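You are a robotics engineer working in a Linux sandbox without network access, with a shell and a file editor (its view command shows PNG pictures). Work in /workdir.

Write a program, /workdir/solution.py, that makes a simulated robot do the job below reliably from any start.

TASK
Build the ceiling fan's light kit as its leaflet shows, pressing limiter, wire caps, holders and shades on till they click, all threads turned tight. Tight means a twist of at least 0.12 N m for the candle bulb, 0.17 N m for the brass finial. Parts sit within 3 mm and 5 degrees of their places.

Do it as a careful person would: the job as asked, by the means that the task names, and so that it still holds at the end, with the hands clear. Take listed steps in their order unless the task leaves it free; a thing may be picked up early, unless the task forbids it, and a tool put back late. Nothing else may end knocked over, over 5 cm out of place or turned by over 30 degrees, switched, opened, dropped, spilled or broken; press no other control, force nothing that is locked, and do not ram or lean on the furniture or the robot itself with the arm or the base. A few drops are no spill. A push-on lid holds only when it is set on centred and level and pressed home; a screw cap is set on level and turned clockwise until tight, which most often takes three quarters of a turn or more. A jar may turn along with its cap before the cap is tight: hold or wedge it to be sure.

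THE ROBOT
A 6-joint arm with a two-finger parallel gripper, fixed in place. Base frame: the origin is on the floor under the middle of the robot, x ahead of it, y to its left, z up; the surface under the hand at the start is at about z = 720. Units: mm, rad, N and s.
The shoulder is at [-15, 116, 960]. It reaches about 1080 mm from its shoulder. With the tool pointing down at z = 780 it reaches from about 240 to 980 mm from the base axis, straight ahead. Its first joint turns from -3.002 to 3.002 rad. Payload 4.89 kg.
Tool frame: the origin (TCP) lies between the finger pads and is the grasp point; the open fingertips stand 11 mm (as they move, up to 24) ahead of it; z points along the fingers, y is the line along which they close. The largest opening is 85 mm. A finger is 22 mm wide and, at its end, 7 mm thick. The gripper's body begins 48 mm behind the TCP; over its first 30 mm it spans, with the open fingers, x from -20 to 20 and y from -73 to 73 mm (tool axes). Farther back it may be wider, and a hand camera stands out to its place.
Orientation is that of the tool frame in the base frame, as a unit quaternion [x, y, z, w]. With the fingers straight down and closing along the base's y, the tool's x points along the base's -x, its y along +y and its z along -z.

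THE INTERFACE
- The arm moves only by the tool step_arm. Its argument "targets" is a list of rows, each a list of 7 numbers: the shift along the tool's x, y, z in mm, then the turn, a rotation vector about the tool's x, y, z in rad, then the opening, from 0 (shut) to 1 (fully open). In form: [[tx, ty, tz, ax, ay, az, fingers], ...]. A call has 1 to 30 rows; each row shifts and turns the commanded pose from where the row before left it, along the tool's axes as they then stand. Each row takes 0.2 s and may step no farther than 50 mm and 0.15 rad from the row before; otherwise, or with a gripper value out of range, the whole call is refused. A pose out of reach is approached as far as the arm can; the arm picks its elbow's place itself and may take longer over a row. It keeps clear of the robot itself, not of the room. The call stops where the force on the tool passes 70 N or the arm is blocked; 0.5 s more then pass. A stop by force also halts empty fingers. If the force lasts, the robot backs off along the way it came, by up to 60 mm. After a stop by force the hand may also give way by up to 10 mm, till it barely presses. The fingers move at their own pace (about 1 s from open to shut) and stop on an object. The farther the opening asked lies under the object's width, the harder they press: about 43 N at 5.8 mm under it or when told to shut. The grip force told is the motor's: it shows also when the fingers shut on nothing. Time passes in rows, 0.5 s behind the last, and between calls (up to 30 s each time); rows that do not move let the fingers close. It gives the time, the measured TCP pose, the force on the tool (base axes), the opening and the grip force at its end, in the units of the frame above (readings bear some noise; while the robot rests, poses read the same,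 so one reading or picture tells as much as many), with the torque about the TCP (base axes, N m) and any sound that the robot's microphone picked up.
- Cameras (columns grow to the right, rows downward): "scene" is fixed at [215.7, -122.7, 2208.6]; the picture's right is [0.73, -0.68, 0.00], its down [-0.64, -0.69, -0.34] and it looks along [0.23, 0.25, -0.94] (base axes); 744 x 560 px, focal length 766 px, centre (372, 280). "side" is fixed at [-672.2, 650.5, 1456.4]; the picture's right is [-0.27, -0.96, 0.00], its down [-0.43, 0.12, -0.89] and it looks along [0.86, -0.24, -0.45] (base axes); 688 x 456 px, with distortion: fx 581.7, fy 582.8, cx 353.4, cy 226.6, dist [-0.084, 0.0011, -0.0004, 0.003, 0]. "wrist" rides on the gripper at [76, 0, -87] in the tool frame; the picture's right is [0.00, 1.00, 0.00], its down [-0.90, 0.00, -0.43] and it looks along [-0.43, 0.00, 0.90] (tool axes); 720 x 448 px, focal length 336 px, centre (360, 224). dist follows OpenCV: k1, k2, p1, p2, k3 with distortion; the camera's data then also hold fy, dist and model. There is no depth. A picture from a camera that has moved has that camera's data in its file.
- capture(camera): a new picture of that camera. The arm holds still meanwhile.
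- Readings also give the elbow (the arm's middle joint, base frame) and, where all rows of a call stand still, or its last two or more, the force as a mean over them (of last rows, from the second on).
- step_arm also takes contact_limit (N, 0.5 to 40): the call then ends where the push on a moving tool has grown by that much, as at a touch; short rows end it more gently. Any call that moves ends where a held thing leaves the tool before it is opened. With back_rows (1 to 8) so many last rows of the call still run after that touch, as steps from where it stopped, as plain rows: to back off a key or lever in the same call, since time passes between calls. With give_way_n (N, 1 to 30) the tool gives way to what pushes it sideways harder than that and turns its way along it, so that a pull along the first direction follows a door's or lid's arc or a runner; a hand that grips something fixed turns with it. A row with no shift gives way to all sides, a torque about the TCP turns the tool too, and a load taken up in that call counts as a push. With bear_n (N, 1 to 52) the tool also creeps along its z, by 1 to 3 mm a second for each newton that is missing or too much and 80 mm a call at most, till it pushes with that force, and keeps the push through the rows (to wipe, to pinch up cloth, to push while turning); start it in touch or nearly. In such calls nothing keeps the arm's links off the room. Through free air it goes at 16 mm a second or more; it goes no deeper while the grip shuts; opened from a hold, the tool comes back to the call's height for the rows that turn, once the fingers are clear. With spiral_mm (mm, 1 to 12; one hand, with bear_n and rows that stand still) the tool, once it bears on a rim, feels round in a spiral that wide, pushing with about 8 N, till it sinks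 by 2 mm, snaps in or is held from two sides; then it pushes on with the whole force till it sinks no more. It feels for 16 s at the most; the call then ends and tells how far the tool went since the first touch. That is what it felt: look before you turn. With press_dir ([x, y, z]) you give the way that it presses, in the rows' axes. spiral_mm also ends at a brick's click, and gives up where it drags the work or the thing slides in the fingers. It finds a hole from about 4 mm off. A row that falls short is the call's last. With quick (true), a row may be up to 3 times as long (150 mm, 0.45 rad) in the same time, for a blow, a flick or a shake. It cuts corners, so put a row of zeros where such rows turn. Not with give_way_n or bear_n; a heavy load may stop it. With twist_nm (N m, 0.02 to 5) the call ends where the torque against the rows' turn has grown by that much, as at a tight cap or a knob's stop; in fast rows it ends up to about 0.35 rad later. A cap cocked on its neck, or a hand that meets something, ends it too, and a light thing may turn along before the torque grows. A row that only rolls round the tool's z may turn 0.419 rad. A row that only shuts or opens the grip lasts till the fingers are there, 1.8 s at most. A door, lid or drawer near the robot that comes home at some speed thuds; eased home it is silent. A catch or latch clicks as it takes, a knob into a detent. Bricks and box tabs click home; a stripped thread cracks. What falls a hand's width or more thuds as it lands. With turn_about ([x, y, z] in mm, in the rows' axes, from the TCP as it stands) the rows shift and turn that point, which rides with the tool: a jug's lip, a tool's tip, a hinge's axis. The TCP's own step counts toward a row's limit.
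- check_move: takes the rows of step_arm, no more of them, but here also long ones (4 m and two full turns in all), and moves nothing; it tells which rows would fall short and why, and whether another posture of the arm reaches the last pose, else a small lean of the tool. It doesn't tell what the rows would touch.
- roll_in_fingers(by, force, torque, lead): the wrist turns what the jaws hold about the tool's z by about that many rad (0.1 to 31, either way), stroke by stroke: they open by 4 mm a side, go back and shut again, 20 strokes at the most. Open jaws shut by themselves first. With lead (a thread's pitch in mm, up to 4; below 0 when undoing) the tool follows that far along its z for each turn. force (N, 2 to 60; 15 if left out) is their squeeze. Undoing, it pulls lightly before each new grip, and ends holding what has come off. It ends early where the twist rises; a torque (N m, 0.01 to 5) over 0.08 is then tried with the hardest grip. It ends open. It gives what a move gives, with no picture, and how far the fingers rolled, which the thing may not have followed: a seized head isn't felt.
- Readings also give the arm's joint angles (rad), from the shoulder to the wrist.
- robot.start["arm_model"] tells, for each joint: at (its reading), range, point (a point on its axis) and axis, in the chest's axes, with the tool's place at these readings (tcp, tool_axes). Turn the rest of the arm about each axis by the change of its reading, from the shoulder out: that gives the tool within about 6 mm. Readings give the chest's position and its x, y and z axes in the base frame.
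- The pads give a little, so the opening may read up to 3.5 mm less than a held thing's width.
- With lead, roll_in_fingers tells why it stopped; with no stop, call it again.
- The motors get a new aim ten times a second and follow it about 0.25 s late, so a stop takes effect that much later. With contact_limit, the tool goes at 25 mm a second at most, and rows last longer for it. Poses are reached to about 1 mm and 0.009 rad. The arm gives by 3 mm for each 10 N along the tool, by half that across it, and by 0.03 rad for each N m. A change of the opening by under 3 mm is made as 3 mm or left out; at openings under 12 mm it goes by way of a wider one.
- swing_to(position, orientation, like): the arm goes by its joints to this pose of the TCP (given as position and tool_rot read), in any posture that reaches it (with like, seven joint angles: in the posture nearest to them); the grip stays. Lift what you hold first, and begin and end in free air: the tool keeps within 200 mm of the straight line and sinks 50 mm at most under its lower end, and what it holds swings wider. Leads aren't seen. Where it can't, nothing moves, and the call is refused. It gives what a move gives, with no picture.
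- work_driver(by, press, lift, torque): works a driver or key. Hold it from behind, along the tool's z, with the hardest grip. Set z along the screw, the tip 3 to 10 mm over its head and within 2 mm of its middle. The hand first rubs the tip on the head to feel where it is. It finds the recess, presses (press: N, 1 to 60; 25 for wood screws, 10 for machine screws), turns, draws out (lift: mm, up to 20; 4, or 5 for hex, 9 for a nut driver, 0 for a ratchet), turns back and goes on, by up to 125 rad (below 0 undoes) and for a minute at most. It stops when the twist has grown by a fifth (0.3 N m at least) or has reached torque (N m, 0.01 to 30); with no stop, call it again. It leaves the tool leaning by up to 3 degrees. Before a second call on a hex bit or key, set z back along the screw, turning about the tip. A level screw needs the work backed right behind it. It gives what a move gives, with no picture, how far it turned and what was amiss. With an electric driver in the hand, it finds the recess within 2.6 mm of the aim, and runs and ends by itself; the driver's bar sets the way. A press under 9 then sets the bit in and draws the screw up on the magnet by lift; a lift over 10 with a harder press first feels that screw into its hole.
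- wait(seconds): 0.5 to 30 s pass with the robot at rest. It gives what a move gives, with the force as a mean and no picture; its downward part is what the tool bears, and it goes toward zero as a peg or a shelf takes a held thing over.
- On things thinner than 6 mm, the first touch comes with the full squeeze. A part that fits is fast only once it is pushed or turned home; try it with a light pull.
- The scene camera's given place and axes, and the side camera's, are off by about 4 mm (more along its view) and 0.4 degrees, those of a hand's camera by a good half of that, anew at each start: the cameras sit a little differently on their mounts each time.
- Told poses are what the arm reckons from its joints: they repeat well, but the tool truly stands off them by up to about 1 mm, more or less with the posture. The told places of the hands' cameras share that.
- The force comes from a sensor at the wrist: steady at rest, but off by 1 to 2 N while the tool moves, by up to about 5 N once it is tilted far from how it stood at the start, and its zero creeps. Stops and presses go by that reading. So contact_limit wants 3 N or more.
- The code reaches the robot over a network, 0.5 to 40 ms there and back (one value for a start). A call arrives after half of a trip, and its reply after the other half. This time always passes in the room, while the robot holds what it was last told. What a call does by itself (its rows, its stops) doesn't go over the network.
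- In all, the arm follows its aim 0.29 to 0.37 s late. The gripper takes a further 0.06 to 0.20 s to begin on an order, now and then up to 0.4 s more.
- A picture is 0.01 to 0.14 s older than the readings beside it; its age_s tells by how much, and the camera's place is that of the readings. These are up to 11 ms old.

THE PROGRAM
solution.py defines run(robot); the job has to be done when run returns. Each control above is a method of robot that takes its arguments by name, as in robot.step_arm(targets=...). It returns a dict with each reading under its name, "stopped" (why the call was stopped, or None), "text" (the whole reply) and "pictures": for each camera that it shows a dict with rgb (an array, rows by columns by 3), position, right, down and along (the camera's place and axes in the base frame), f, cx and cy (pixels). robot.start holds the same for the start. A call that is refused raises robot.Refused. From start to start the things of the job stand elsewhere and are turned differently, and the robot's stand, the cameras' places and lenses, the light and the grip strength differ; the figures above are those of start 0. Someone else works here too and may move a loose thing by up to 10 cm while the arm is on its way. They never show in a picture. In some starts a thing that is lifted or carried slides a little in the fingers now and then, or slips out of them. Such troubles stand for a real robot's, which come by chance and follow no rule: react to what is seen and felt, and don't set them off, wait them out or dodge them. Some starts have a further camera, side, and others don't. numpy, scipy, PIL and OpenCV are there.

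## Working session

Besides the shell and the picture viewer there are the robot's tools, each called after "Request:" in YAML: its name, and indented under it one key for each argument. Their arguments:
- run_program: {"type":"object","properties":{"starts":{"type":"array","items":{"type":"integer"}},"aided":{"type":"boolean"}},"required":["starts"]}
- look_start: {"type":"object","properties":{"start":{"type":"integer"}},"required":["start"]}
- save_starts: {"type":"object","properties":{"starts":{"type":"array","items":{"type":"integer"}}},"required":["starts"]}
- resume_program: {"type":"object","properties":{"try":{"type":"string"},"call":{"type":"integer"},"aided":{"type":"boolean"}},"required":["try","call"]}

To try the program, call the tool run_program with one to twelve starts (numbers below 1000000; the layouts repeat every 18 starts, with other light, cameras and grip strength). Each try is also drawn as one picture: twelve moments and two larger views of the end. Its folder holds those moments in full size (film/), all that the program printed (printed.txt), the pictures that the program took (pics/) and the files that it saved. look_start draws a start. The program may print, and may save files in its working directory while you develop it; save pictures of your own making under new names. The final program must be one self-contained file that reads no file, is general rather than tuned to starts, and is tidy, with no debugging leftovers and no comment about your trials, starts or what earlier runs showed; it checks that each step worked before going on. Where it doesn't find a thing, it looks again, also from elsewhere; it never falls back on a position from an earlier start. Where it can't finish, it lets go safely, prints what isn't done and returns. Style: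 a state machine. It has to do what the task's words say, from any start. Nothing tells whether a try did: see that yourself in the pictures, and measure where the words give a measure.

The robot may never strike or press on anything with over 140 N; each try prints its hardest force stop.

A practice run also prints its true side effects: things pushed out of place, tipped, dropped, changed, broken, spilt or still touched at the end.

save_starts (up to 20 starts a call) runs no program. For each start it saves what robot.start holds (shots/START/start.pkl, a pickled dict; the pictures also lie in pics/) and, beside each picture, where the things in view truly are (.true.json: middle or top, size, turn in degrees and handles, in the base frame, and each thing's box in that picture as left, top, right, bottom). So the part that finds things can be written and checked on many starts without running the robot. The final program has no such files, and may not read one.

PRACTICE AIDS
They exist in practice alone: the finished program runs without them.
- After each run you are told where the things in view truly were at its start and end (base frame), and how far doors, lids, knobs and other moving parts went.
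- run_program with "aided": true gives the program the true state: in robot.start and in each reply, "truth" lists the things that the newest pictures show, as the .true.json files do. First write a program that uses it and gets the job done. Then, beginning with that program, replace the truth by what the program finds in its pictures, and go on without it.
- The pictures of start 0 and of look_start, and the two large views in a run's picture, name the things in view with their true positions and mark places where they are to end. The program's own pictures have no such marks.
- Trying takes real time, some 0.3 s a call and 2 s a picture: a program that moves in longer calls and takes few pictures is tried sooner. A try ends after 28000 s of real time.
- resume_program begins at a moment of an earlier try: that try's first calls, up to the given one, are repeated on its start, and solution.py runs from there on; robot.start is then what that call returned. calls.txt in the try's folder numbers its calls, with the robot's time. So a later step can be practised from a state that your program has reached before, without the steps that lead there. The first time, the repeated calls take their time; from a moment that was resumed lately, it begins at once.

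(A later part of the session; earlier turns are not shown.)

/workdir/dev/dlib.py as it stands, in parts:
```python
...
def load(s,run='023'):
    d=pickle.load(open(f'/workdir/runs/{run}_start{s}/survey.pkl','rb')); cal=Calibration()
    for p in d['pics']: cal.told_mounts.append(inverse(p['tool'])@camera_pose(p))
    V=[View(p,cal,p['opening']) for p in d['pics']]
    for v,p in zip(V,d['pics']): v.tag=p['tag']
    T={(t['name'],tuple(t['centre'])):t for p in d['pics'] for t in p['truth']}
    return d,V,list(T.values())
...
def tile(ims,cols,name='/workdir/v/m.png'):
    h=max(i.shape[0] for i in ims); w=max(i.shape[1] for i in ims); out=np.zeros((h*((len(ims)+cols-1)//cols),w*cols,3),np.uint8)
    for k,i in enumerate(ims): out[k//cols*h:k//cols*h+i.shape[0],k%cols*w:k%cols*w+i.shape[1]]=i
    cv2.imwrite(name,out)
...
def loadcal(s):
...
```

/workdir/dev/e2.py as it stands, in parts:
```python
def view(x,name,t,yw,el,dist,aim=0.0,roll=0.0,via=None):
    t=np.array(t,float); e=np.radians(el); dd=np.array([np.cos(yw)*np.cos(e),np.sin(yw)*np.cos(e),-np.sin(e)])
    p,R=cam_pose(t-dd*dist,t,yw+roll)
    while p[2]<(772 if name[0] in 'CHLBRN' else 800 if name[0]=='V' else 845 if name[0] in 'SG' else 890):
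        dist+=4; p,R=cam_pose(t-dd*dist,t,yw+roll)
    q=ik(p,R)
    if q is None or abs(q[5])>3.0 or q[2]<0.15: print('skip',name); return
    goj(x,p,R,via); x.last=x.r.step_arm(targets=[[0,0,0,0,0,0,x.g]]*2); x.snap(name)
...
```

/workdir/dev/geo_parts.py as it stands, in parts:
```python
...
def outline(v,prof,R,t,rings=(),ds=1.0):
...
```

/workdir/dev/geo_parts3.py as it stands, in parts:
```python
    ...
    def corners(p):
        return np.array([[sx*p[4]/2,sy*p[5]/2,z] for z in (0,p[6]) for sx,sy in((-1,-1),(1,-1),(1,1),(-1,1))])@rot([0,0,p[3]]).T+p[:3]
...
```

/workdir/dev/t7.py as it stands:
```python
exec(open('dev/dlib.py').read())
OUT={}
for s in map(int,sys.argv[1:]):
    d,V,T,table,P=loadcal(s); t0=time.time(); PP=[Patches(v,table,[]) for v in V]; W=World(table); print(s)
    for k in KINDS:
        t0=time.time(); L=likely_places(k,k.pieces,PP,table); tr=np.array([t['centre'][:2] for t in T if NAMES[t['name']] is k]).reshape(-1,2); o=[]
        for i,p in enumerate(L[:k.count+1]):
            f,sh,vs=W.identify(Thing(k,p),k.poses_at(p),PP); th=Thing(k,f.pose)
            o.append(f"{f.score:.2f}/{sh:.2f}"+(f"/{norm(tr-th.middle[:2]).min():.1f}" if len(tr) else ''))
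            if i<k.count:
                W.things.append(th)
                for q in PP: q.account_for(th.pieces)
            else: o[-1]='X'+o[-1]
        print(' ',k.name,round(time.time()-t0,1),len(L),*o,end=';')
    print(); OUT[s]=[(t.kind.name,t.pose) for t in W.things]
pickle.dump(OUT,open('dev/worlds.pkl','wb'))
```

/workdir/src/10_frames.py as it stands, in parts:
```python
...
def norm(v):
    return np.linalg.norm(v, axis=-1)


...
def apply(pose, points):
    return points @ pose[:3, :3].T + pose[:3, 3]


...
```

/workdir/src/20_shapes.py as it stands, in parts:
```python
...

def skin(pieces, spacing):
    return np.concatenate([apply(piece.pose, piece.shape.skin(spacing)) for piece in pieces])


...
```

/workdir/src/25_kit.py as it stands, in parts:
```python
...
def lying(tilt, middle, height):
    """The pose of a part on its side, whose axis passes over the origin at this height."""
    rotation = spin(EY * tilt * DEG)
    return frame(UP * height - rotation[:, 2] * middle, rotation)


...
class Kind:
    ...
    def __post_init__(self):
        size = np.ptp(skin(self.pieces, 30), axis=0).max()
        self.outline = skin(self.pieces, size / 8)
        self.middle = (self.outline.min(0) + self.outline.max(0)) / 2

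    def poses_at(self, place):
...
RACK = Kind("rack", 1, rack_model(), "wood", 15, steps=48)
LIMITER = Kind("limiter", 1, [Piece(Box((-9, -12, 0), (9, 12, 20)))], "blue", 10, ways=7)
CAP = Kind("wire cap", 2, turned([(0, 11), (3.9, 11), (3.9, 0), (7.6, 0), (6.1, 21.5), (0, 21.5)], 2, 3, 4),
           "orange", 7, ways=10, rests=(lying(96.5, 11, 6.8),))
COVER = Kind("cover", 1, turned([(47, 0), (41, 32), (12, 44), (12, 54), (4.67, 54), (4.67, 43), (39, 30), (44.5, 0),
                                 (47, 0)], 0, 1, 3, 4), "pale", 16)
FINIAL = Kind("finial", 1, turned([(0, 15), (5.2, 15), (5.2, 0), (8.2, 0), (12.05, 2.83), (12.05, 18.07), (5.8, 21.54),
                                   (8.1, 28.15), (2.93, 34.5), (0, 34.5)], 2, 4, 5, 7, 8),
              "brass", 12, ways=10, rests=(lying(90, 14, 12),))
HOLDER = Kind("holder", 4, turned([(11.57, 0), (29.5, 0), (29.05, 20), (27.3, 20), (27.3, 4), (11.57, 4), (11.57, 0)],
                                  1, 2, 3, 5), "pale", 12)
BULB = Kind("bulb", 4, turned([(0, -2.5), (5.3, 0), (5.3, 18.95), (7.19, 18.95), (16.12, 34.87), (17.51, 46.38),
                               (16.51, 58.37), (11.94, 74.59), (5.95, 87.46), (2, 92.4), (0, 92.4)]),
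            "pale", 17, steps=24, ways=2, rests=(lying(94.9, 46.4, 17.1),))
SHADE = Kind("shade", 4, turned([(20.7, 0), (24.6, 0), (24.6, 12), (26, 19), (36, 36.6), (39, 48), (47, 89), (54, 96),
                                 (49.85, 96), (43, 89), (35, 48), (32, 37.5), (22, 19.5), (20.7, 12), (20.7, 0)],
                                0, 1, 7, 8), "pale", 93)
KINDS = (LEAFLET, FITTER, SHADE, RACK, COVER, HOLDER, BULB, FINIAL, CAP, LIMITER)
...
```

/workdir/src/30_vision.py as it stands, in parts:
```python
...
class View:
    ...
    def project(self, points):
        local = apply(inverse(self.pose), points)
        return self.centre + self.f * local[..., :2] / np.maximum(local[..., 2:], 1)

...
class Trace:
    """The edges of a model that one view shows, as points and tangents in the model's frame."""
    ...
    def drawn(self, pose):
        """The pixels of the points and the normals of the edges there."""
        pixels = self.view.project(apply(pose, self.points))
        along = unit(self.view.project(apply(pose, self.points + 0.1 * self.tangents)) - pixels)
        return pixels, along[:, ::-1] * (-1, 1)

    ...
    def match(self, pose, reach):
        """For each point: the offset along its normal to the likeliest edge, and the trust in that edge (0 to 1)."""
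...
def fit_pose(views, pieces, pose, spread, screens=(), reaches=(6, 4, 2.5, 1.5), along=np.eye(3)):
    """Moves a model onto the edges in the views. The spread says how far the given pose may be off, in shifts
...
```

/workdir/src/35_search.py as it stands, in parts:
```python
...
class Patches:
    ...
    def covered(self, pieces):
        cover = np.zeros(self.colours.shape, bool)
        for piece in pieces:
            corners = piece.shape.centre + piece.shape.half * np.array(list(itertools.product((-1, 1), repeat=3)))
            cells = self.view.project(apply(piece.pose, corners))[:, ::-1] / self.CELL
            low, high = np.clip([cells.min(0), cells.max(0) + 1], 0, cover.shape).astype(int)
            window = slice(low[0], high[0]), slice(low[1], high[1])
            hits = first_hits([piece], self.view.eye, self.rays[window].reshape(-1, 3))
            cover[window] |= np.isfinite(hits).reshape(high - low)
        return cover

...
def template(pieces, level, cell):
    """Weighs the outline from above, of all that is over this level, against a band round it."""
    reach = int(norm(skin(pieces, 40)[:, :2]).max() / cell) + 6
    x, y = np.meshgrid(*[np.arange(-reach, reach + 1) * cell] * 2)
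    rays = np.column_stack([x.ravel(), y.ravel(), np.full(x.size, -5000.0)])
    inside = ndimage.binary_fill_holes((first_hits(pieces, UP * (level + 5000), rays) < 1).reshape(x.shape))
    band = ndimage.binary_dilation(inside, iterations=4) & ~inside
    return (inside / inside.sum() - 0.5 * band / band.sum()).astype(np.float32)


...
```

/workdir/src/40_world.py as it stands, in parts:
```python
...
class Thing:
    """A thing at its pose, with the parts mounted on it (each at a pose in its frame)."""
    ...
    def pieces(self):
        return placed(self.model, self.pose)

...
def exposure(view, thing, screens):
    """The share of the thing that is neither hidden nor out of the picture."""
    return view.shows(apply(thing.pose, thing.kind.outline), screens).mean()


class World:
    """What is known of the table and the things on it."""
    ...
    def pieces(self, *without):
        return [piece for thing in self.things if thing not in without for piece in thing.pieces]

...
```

```bash
cd /workdir && python3 - <<'E'
s=open('src/25_kit.py').read()
s=s.replace('''1, 2, 3, 5), "pale", 12)''','''1, 2, 3, 5), "pale", 3)''').replace('"pale", 93)','"pale", 88)')
s=s.replace('''        size = np.ptp(skin(self.pieces, 30), axis=0).max()
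        self.outline = skin(self.pieces, size / 8)
        self.middle = (self.outline.min(0) + self.outline.max(0)) / 2
''','''        box = np.concatenate([corners(piece) for piece in self.pieces])
        self.middle = (box.min(0) + box.max(0)) / 2
        self.outline = skin(self.pieces, np.ptp(box, axis=0).max() / 8)
''')
s=s.replace('rests=(lying(90, 14, 12),)','rests=(lying(90, 14, 12), np.eye(4))').replace('rests=(lying(96.5, 11, 6.8),)','rests=(lying(96.5, 11, 6.8), np.eye(4))')
open('src/25_kit.py','w').write(s)
s=open('src/20_shapes.py').read()
s=s.replace('''def skin(pieces''','''def corners(piece):
    return apply(piece.pose, piece.shape.centre + piece.shape.half * list(itertools.product((-1, 1), repeat=3)))


def skin(pieces''')
open('src/20_shapes.py','w').write(s)
s=open('src/35_search.py').read()
s=s.replace('''            corners = piece.shape.centre + piece.shape.half * np.array(list(itertools.product((-1, 1), repeat=3)))
            cells = self.view.project(apply(piece.pose, corners))[:, ::-1] / self.CELL
''','''            cells = self.view.project(corners(piece))[:, ::-1] / self.CELL
''')
open('src/35_search.py','w').write(s)
E
python3 dev/t7.py 1 2 3 4 5 6 7 8 9 | grep -o "holder[^;]*;\|finial[^;]*;" | tr '\n' ' '
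cat > dev/t8.py <<'E'
exec(open('dev/dlib.py').read())
WS=pickle.load(open('dev/worlds.pkl','rb')); KN={k.name:k for k in KINDS}
def zoom(v,pieces,pose,mid,half,size=300,screens=()):
    c=v.project(mid); r=int(half*v.f/norm(mid-v.eye)*1.1)+3; sc=size/(2*r)
    M=np.array([[sc,0,size/2-sc*c[0]],[0,sc,size/2-sc*c[1]]]); im=cv2.warpAffine(np.ascontiguousarray(v.rgb[...,::-1]),M,(size,size),flags=cv2.INTER_CUBIC)
    im=np.clip(im*1.25,0,255).astype(np.uint8)
    t=Trace(v,pieces,pose,screens)
    if len(t):
        px,n=t.drawn(pose); o,w=t.match(pose,2.0); g=w*np.exp(-(o/0.9)**2)
        for q,a in zip(px,g): cv2.circle(im,tuple(np.round((M[:,:2]@q+M[:,2])*4).astype(int)),5,(0,255,0) if a>0.4 else (0,0,255),-1,cv2.LINE_AA,2)
    return im
if __name__=='__main__':
  ims=[]
  for s in (3,7):
    d,V,T,table,P=loadcal(s); W=World(table); W.things=[Thing(KN[n],p) for n,p in WS[s]]
    for k in (SHADE,RACK,COVER,HOLDER,BULB,FINIAL,CAP,LIMITER):
        v,t=max(((v,t) for v in V for t in W.all(k)),key=lambda a:exposure(a[0],a[1],W.pieces(a[1]))**3/norm(a[0].eye-a[1].middle))
        f=fit_pose([v],k.pieces,t.pose,ON_TABLE,W.pieces(t)); ims.append(zoom(v,k.pieces,f.pose,t.middle,norm(k.outline-k.middle).max(),screens=W.pieces(t)))
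  tile(ims,4)
E
python3 dev/t8.py
```

```text
holder 0.2 8 0.24/0.76/6.9 0.42/0.84/2.9 0.23/0.73/10.0 0.12/0.58/299.4 X0.14/0.64/253.2; finial 0.4 1 0.62/0.89; holder 0.2 8 0.12/0.60/124.7 0.18/0.69/9.0 0.17/0.69/10.1 0.18/0.68/9.6 X0.19/0.66/99.6; finial 0.4 1 0.51/0.90; holder 0.3 8 0.26/0.83/5.0 0.29/0.74/6.2 0.14/0.60/150.8 0.10/0.60/101.4 X0.10/0.58/265.5; finial 0.4 1 0.63/0.90; holder 0.3 8 0.20/0.78/7.4 0.10/0.59/250.1 0.14/0.62/15.1 0.21/0.78/7.4 X0.10/0.59/134.7; finial 0.4 1 0.44/0.87; holder 0.3 7 0.13/0.57/123.3 0.31/0.80/6.3 0.20/0.66/213.4 0.09/0.58/280.2 X0.14/0.66/9.8; finial 0.4 1 0.55/0.88; holder 0.3 8 0.21/0.84/6.9 0.44/0.87/2.3 0.12/0.60/125.4 0.17/0.72/9.7 X0.23/0.75/10.3; finial 0.4 1 0.50/0.86; holder 0.3 8 0.29/0.83/5.8 0.15/0.58/184.2 0.44/0.79/3.2 0.12/0.61/88.1 X0.16/0.61/15.2; finial 0.4 1 0.57/0.92; holder 0.3 8 0.37/0.82/2.7 0.14/0.65/13.7 0.16/0.61/87.1 0.14/0.58/181.5 X0.29/0.77/5.4; finial 0.4 1 0.56/0.86; holder 0.3 7 0.11/0.59/182.7 0.27/0.81/5.6 0.23/0.67/11.8 0.14/0.60/230.5 X0.17/0.67/11.7; finial 0.4 1 0.60/0.91; 
```

View /workdir/v/m.png

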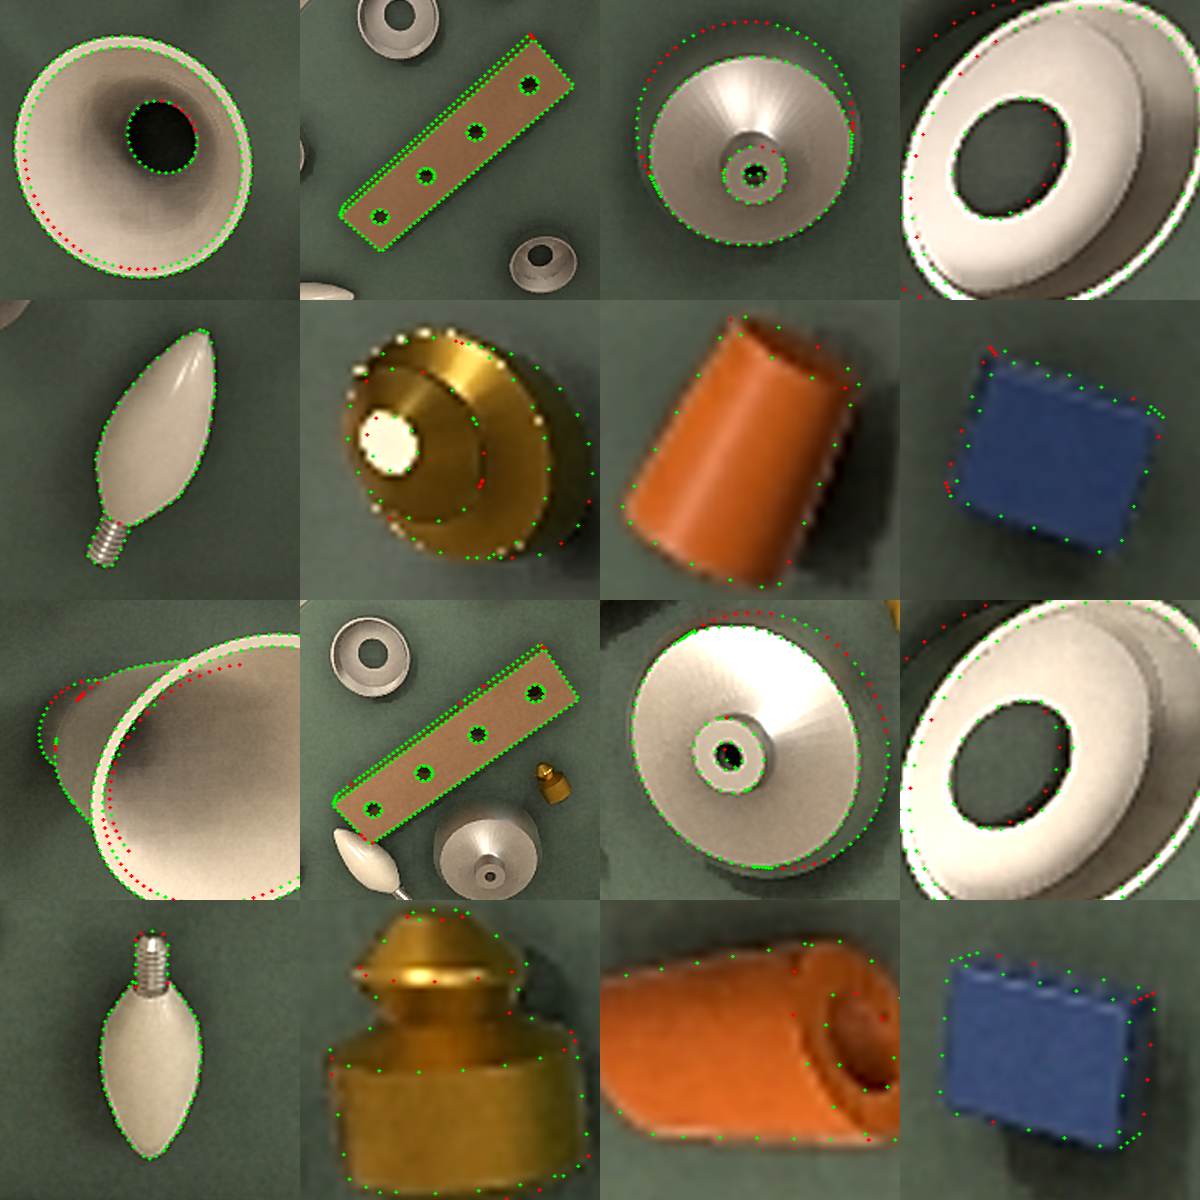

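```bash
cd /workdir && python3 - <<'E'
s=open('src/25_kit.py').read()
s=s.replace('''1, 2, 3, 5), "pale", 3)''','''1, 2, 3, 5), "pale", 16)''').replace('"pale", 88)','"pale", 92)').replace('0, 1, 3, 4), "pale", 16)','0, 1, 3, 4), "pale", 28)')
open('src/25_kit.py','w').write(s)
s=open('src/35_search.py').read()
s=s.replace('''    x, y = np.meshgrid(*[np.arange(-reach, reach + 1) * cell] * 2)
''','''    x, y = np.meshgrid(*[np.arange(-3 * reach, 3 * reach + 1) * cell / 3] * 2)
''').replace('''< 1).reshape(x.shape))
''','''< 1).reshape(x.shape))[::3, ::3]
''')
open('src/35_search.py','w').write(s)
E
python3 dev/t7.py 1 2 3 4 5 6 7 8 9 | grep -o "holder[^;]*;\|cover[^;]*;\|fitter[^;]*;" | paste - - -
```

```text
fitter 0.9 1 0.67/0.94/0.1;	cover 0.1 1 0.69/0.91/0.5;	holder 0.3 8 0.65/0.86/0.6 0.62/0.70/0.9 0.63/0.81/1.4 0.68/0.86/0.7 X0.15/0.61/298.5;
fitter 1.2 2 0.58/0.94/0.5 X0.14/0.49/206.7;	cover 0.1 1 0.65/0.88/1.7;	holder 0.2 8 0.57/0.85/0.7 0.54/0.78/0.4 0.58/0.83/0.4 0.52/0.79/0.6 X0.13/0.60/123.4;
fitter 1.2 4 0.66/0.94/1.2 X0.14/0.55/222.0;	cover 0.1 1 0.68/0.79/1.1;	holder 0.3 8 0.66/0.90/0.8 0.62/0.81/1.8 0.69/0.82/1.8 0.65/0.74/1.5 X0.16/0.60/86.6;
fitter 1.2 4 0.55/0.94/0.2 X0.09/0.55/293.4;	cover 0.1 1 0.58/0.88/0.6;	holder 0.3 8 0.53/0.86/0.6 0.47/0.83/0.9 0.48/0.84/0.6 0.49/0.83/0.7 X0.10/0.59/250.5;
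fitter 1.2 2 0.68/0.95/0.6 X0.09/0.49/397.0;	cover 0.1 1 0.68/0.87/0.3;	holder 0.3 8 0.64/0.82/0.2 0.62/0.81/0.7 0.64/0.86/0.5 0.63/0.76/0.9 X0.17/0.64/205.2;
fitter 1.0 6 0.52/0.93/1.1 X0.05/0.51/808.9;	cover 0.1 5 0.51/0.88/0.3 X0.03/0.72/560.0;	holder 0.3 16 0.48/0.92/1.4 0.51/0.85/1.5 0.40/0.80/1.8 0.50/0.87/0.7 X0.11/0.59/115.7;
fitter 1.2 5 0.66/0.94/0.8 X0.09/0.59/231.3;	cover 0.1 1 0.74/0.90/2.2;	holder 0.2 8 0.67/0.81/1.5 0.69/0.82/1.5 0.67/0.85/2.3 0.70/0.90/1.8 X0.13/0.58/183.4;
fitter 0.8 1 0.67/0.95/1.0;	cover 0.1 1 0.67/0.85/1.2;	holder 0.3 8 0.60/0.84/0.9 0.62/0.87/2.1 0.58/0.83/0.5 0.59/0.83/1.4 X0.13/0.59/140.6;
fitter 1.1 2 0.66/0.93/0.9 X0.05/0.54/798.7;	cover 0.2 4 0.72/0.86/0.8 X0.03/0.64/566.6;	holder 0.2 10 0.71/0.88/0.6 0.67/0.79/1.5 0.67/0.76/1.3 0.67/0.81/0.6 X0.16/0.59/182.2;
```

```bash
cd /workdir && cat dev/e7.py dev/e8.py dev/e11.py dev/e13.py dev/e14.py; cut -c1-230 runs/016_start0/printed.txt | head -40
```

```text
def run(robot):
    x=Y(robot); x.g=40/85; x.to(x.p+UP*30); x.sync()
    R=down(0.3); pg=F(0,0,140+tip(24))
    x.trip(pg+UP*40,R,via=940); x.snap('finabove'); x.to(pg,R,fine=1,tag='at')
    for i in range(8):
        r=robot.roll_in_fingers(by=3.14,force=15,torque=0.2,lead=2.0); brief(r,'roll%d'%i); print(r.get('joint angles'))
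        x.last=r; x.sync(); x.g=r['opening']/85
        x.snap('roll%d'%i,'wrist')
        if 'twist' in r['text'] and i>0: break
    x.width(45); x.to(x.p+UP*50); x.snap('findone')
def tr(r,names=('finial','fitter')):
    for t in r.get('truth') or []:
        if any(n in t.get('name','') for n in names): print('   ',{k:v for k,v in t.items() if k not in('box','size','handles')})
def run(robot):
    x=Y(robot); x.g=robot.start['opening']/85
    r=robot.capture(camera='side'); print([ (t.get('name')) for t in r['truth']]); tr(r)
    for i in range(6):
        r=robot.roll_in_fingers(by=6.28,force=15,torque=0.2,lead=1.5); brief(r,'roll%d'%i); print(r.get('joint angles'))
        x.last=r; x.sync(); x.g=r['opening']/85
        tr(robot.capture(camera='wrist'))
        if r['fingers rolled']<6: break
    x.width(45); x.to(x.p+UP*50); x.snap('findone')
def tr(r,names=('bulb','fitter')):
    print('    ',[(t['centre'],t['yaw'],t['tilt']) for t in r.get('truth') or [] if any(n in t.get('name','') for n in names) and t['centre'][2]>745])
def run(robot):
    x=Y(robot); x.g=55/85
    h=hz(126.6); a=unit(h-UP*np.tan(np.radians(4.9))); po=np.array([711.9,-20.8,741.7]); Ro=axes(a,np.cross(UP,h))
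    th=np.radians(42); z=-h*np.sin(th)-UP*np.cos(th); Rg=tool(z,UP); c=po+a*46.4; pg=c+z*(9-tip(35))
    print(ik(pg,Rg))
    x.trip(pg-z*30+UP*20,Rg,via=950); x.snap('bulbpre'); x.to(pg,Rg,fine=1,tag='at'); x.width(0); x.to(pg+UP*60,tag='lift'); x.snap('bulbheld')
    S=np.array([504.2,201.2,721.24+97.2])
    for yy in range(0,360,15):
        p,R=carry(x,Rg,pg,Ro,po,axes(UP,hz(yy)),S)
        q=ik(p,R)
        if q is not None and R[1,2]>0.6 and abs(q[5])<3 and abs(R[0,2])<0.3: print(yy,q); break
    x.trip(p+UP*12,R,via=950); x.snap('bulbover'); x.to(p-UP*20,step=2,contact_limit=3,tag='down'); print('gap',x.mp-p); x.snap('bulbon'); tr(robot.capture(camera='side'))
    x.width(50); x.to(x.p-R[:,2]*30+UP*10); x.snap('bulbfree'); tr(robot.capture(camera='side'))
def tr(r,names=('glass','fitter')):
    print('    ',[(t['centre'],t['yaw'],t['tilt']) for t in r.get('truth') or [] if any(n in t.get('name','') for n in names) and t['centre'][2]>775])
def run(robot):
    x=Y(robot); x.g=26/85
    po=np.array([330.56,449.8,720.7]); h=hz(140); lean,D=24,26
    th=np.radians(lean); z=-UP*np.cos(th)-h*np.sin(th); R=tool(z,-hz(50))
    rm=37+8*(96-D-48)/41+0.3; pg=po+h*rm+UP*(96-D)-z*tip(6)
    x.trip(pg-z*40,R,via=960)
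    x.to(pg,R,fine=1); x.width(0,'grip'); x.to(pg+UP*30,step=10,tag='lift'); x.snap('shheld'); tr(robot.capture(camera='side'))
    S=np.array([503.3,200.2,721.24+69]); Dr=Rot.from_euler('z',86-140,degrees=True).as_matrix()
    pd=S+Dr@(pg-po); Rd=Dr@R
    x.trip(pd+UP*120,Rd,via=1020); x.snap('shover'); tr(robot.capture(camera='side'))
    x.to(pd+UP*70,step=4,contact_limit=4,tag='down'); x.snap('shmid'); x.to(pd-UP*2,step=4,contact_limit=4,tag='down'); print('gap',x.mp-pd); x.snap('shon'); tr(robot.capture(camera='side'))
    for f in (5,10,15,20,25,30,35):
        x.still(5,'bear%d'%f,bear_n=f,press_dir=[float(a) for a in x.R.T@-UP]); print('gap',x.mp-pd); s='snap' in x.last['text']; tr(robot.capture(camera='side'))
        if s: break
    x.snap('shpressed'); x.width(18); x.to(x.p-Rd[:,2]*50); x.snap('shdone'); tr(robot.capture(camera='side'))
def tr(r,names=('glass','fitter')):
    print('    ',[(t['centre'],t['yaw'],t['tilt']) for t in r.get('truth') or [] if any(n in t.get('name','') for n in names) and t['centre'][2]>775])
def run(robot):
    x=Y(robot); x.g=18/85
    po=np.array([503.6,200.4,721.24+71]); R=down(0); pg=po+UP*(96+11); pd=pg
    x.to(x.p+UP*20); x.g=1; x.to(pg+UP*25,R); x.to(pg+UP*4,R,fine=1); x.to(pg-UP*10,R,step=2,contact_limit=4,tag='down');print('gap',x.mp-pd)
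    for f in (25,35,45,52):
        x.still(5,'bear%d'%f,bear_n=f); print('gap',x.mp-pd); s='snap' in x.last['text']; tr(robot.capture(camera='side'))

    x.snap('shpressed'); x.to(x.p+UP*50); x.snap('shdone'); tr(robot.capture(camera='side'))
  err [ 0.3   0.4  -0.01] 0.0064
at t 459.6 [503.8, 200.5, 870.6] F [0.2, 0.5, 0.7] T [-0.07, 0.03, 0.01] o 50.1 0.1 
  err [-0.2  -0.5   0.19] 0.0064
roll0 t 490.0 [504.7, 200.3, 868.7] F [-0.5, 0.6, 0.4] T [-0.08, -0.06, 0.0] o 48.7 0.0 mean force: [-0.16, 0.55, 0.22] | fingers rolled: 6.283 | strokes: 4
     [([511.0, 312.0, 791.0], -49.0, 0), ([503.0, 200.0, 853.0], -105.0, 0)]
roll1 t 522.8 [504.5, 200.1, 866.9] F [-0.2, 0.4, 0.4] T [-0.04, -0.02, 0.0] o 48.4 0.2 mean force: [-0.11, 0.25, 0.47] | fingers rolled: 6.283 | strokes: 4
     [([511.0, 312.0, 791.0], -49.0, 0), ([503.0, 200.0, 850.0], -103.0, 0)]
roll2 t 562.9 [504.2, 199.8, 865.3] F [0.0, 0.2, 1.0] T [-0.03, 0.01, -0.01] o 48.4 0.2 mean force: [0.11, 0.06, 0.98] | fingers rolled: 5.934 | strokes: 5 | stopped: the twist at the wrist rose to the torque asked for
     [([511.0, 312.0, 791.0], -49.0, 0), ([504.0, 200.0, 848.0], -97.0, 0)]
grip t 564.1 [504.2, 199.8, 865.5] F [0.1, 0.0, 1.5] T [0.0, 0.02, -0.02] o 33.6 42.6 mean force: [0.09, 0.07, 1.32]
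t0 t 565.5 [504.2, 199.8, 865.5] F [0.2, 0.3, 0.9] T [-0.05, 0.01, 0.16] o 33.6 43.0 mean force: [0.33, 0.13, 0.95]
-0.237t1 t 566.9 [504.2, 199.8, 865.5] F [0.2, 0.1, 0.5] T [-0.03, 0.03, 0.2] o 33.6 43.5 mean force: [0.1, 0.11, 0.54]
-0.208     [([511.0, 312.0, 791.0], -49.0, 0), ([503.0, 200.0, 848.0], -100.0, 0)]
t2 t 568.3 [504.1, 199.8, 865.5] F [-0.3, 0.2, 0.7] T [-0.04, -0.03, 0.18] o 33.6 42.7 mean force: [-0.04, -0.16, 0.75]
-0.18t3 t 569.7 [504.1, 199.8, 865.5] F [0.1, 0.2, 1.1] T [-0.03, 0.0, 0.13] o 33.6 42.5 mean force: [0.09, 0.16, 0.95]
-0.148     [([511.0, 312.0, 791.0], -49.0, 0), ([503.0, 200.0, 848.0], -103.0, 0)]
t4 t 571.2 [504.1, 199.8, 865.5] F [0.0, -0.1, 0.5] T [-0.01, 0.0, 0.17] o 33.6 42.7 mean force: [0.15, 0.01, 0.6]
-0.119t5 t 572.6 [504.2, 199.8, 865.5] F [0.3, -0.1, 0.2] T [-0.01, -0.01, 0.35] o 33.3 43.0 mean force: [0.42, -0.16, 0.34]
-0.091     [([511.0, 312.0, 791.0], -49.0, 0), ([503.0, 200.0, 848.0], -106.0, 0)]
t6 t 574.0 [504.5, 199.9, 865.4] F [0.8, 0.0, 0.0] T [0.07, -0.06, 0.27] o 33.3 42.5 mean force: [0.54, 0.11, 0.15]
-0.059t7 t 575.4 [504.5, 199.9, 865.4] F [0.2, -0.3, 0.6] T [0.0, 0.0, 0.18] o 32.8 42.9 mean force: [0.24, -0.33, 0.53]
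-0.031     [([511.0, 312.0, 791.0], -49.0, 0), ([503.0, 200.0, 848.0], -106.0, 0)]
t8 t 576.8 [504.7, 200.0, 865.5] F [0.7, 0.5, 0.8] T [-0.04, -0.08, 0.19] o 32.5 43.2 mean force: [0.74, 0.28, 0.69]
0.0t9 t 578.2 [504.0, 199.9, 865.4] F [-0.8, 0.3, 0.7] T [-0.01, 0.02, 0.49] o 32.5 43.2 mean force: [-0.67, 0.37, 0.92]
0.021     [([511.0, 312.0, 791.0], -49.0, 0), ([502.0, 200.0, 848.0], -106.0, 0)]
grip t 579.5 [504.0, 199.9, 865.4] F [-0.3, 0.5, 0.5] T [-0.06, -0.04, -0.02] o 55.7 0.1 mean force: [-0.42, 0.37, 0.73]
```

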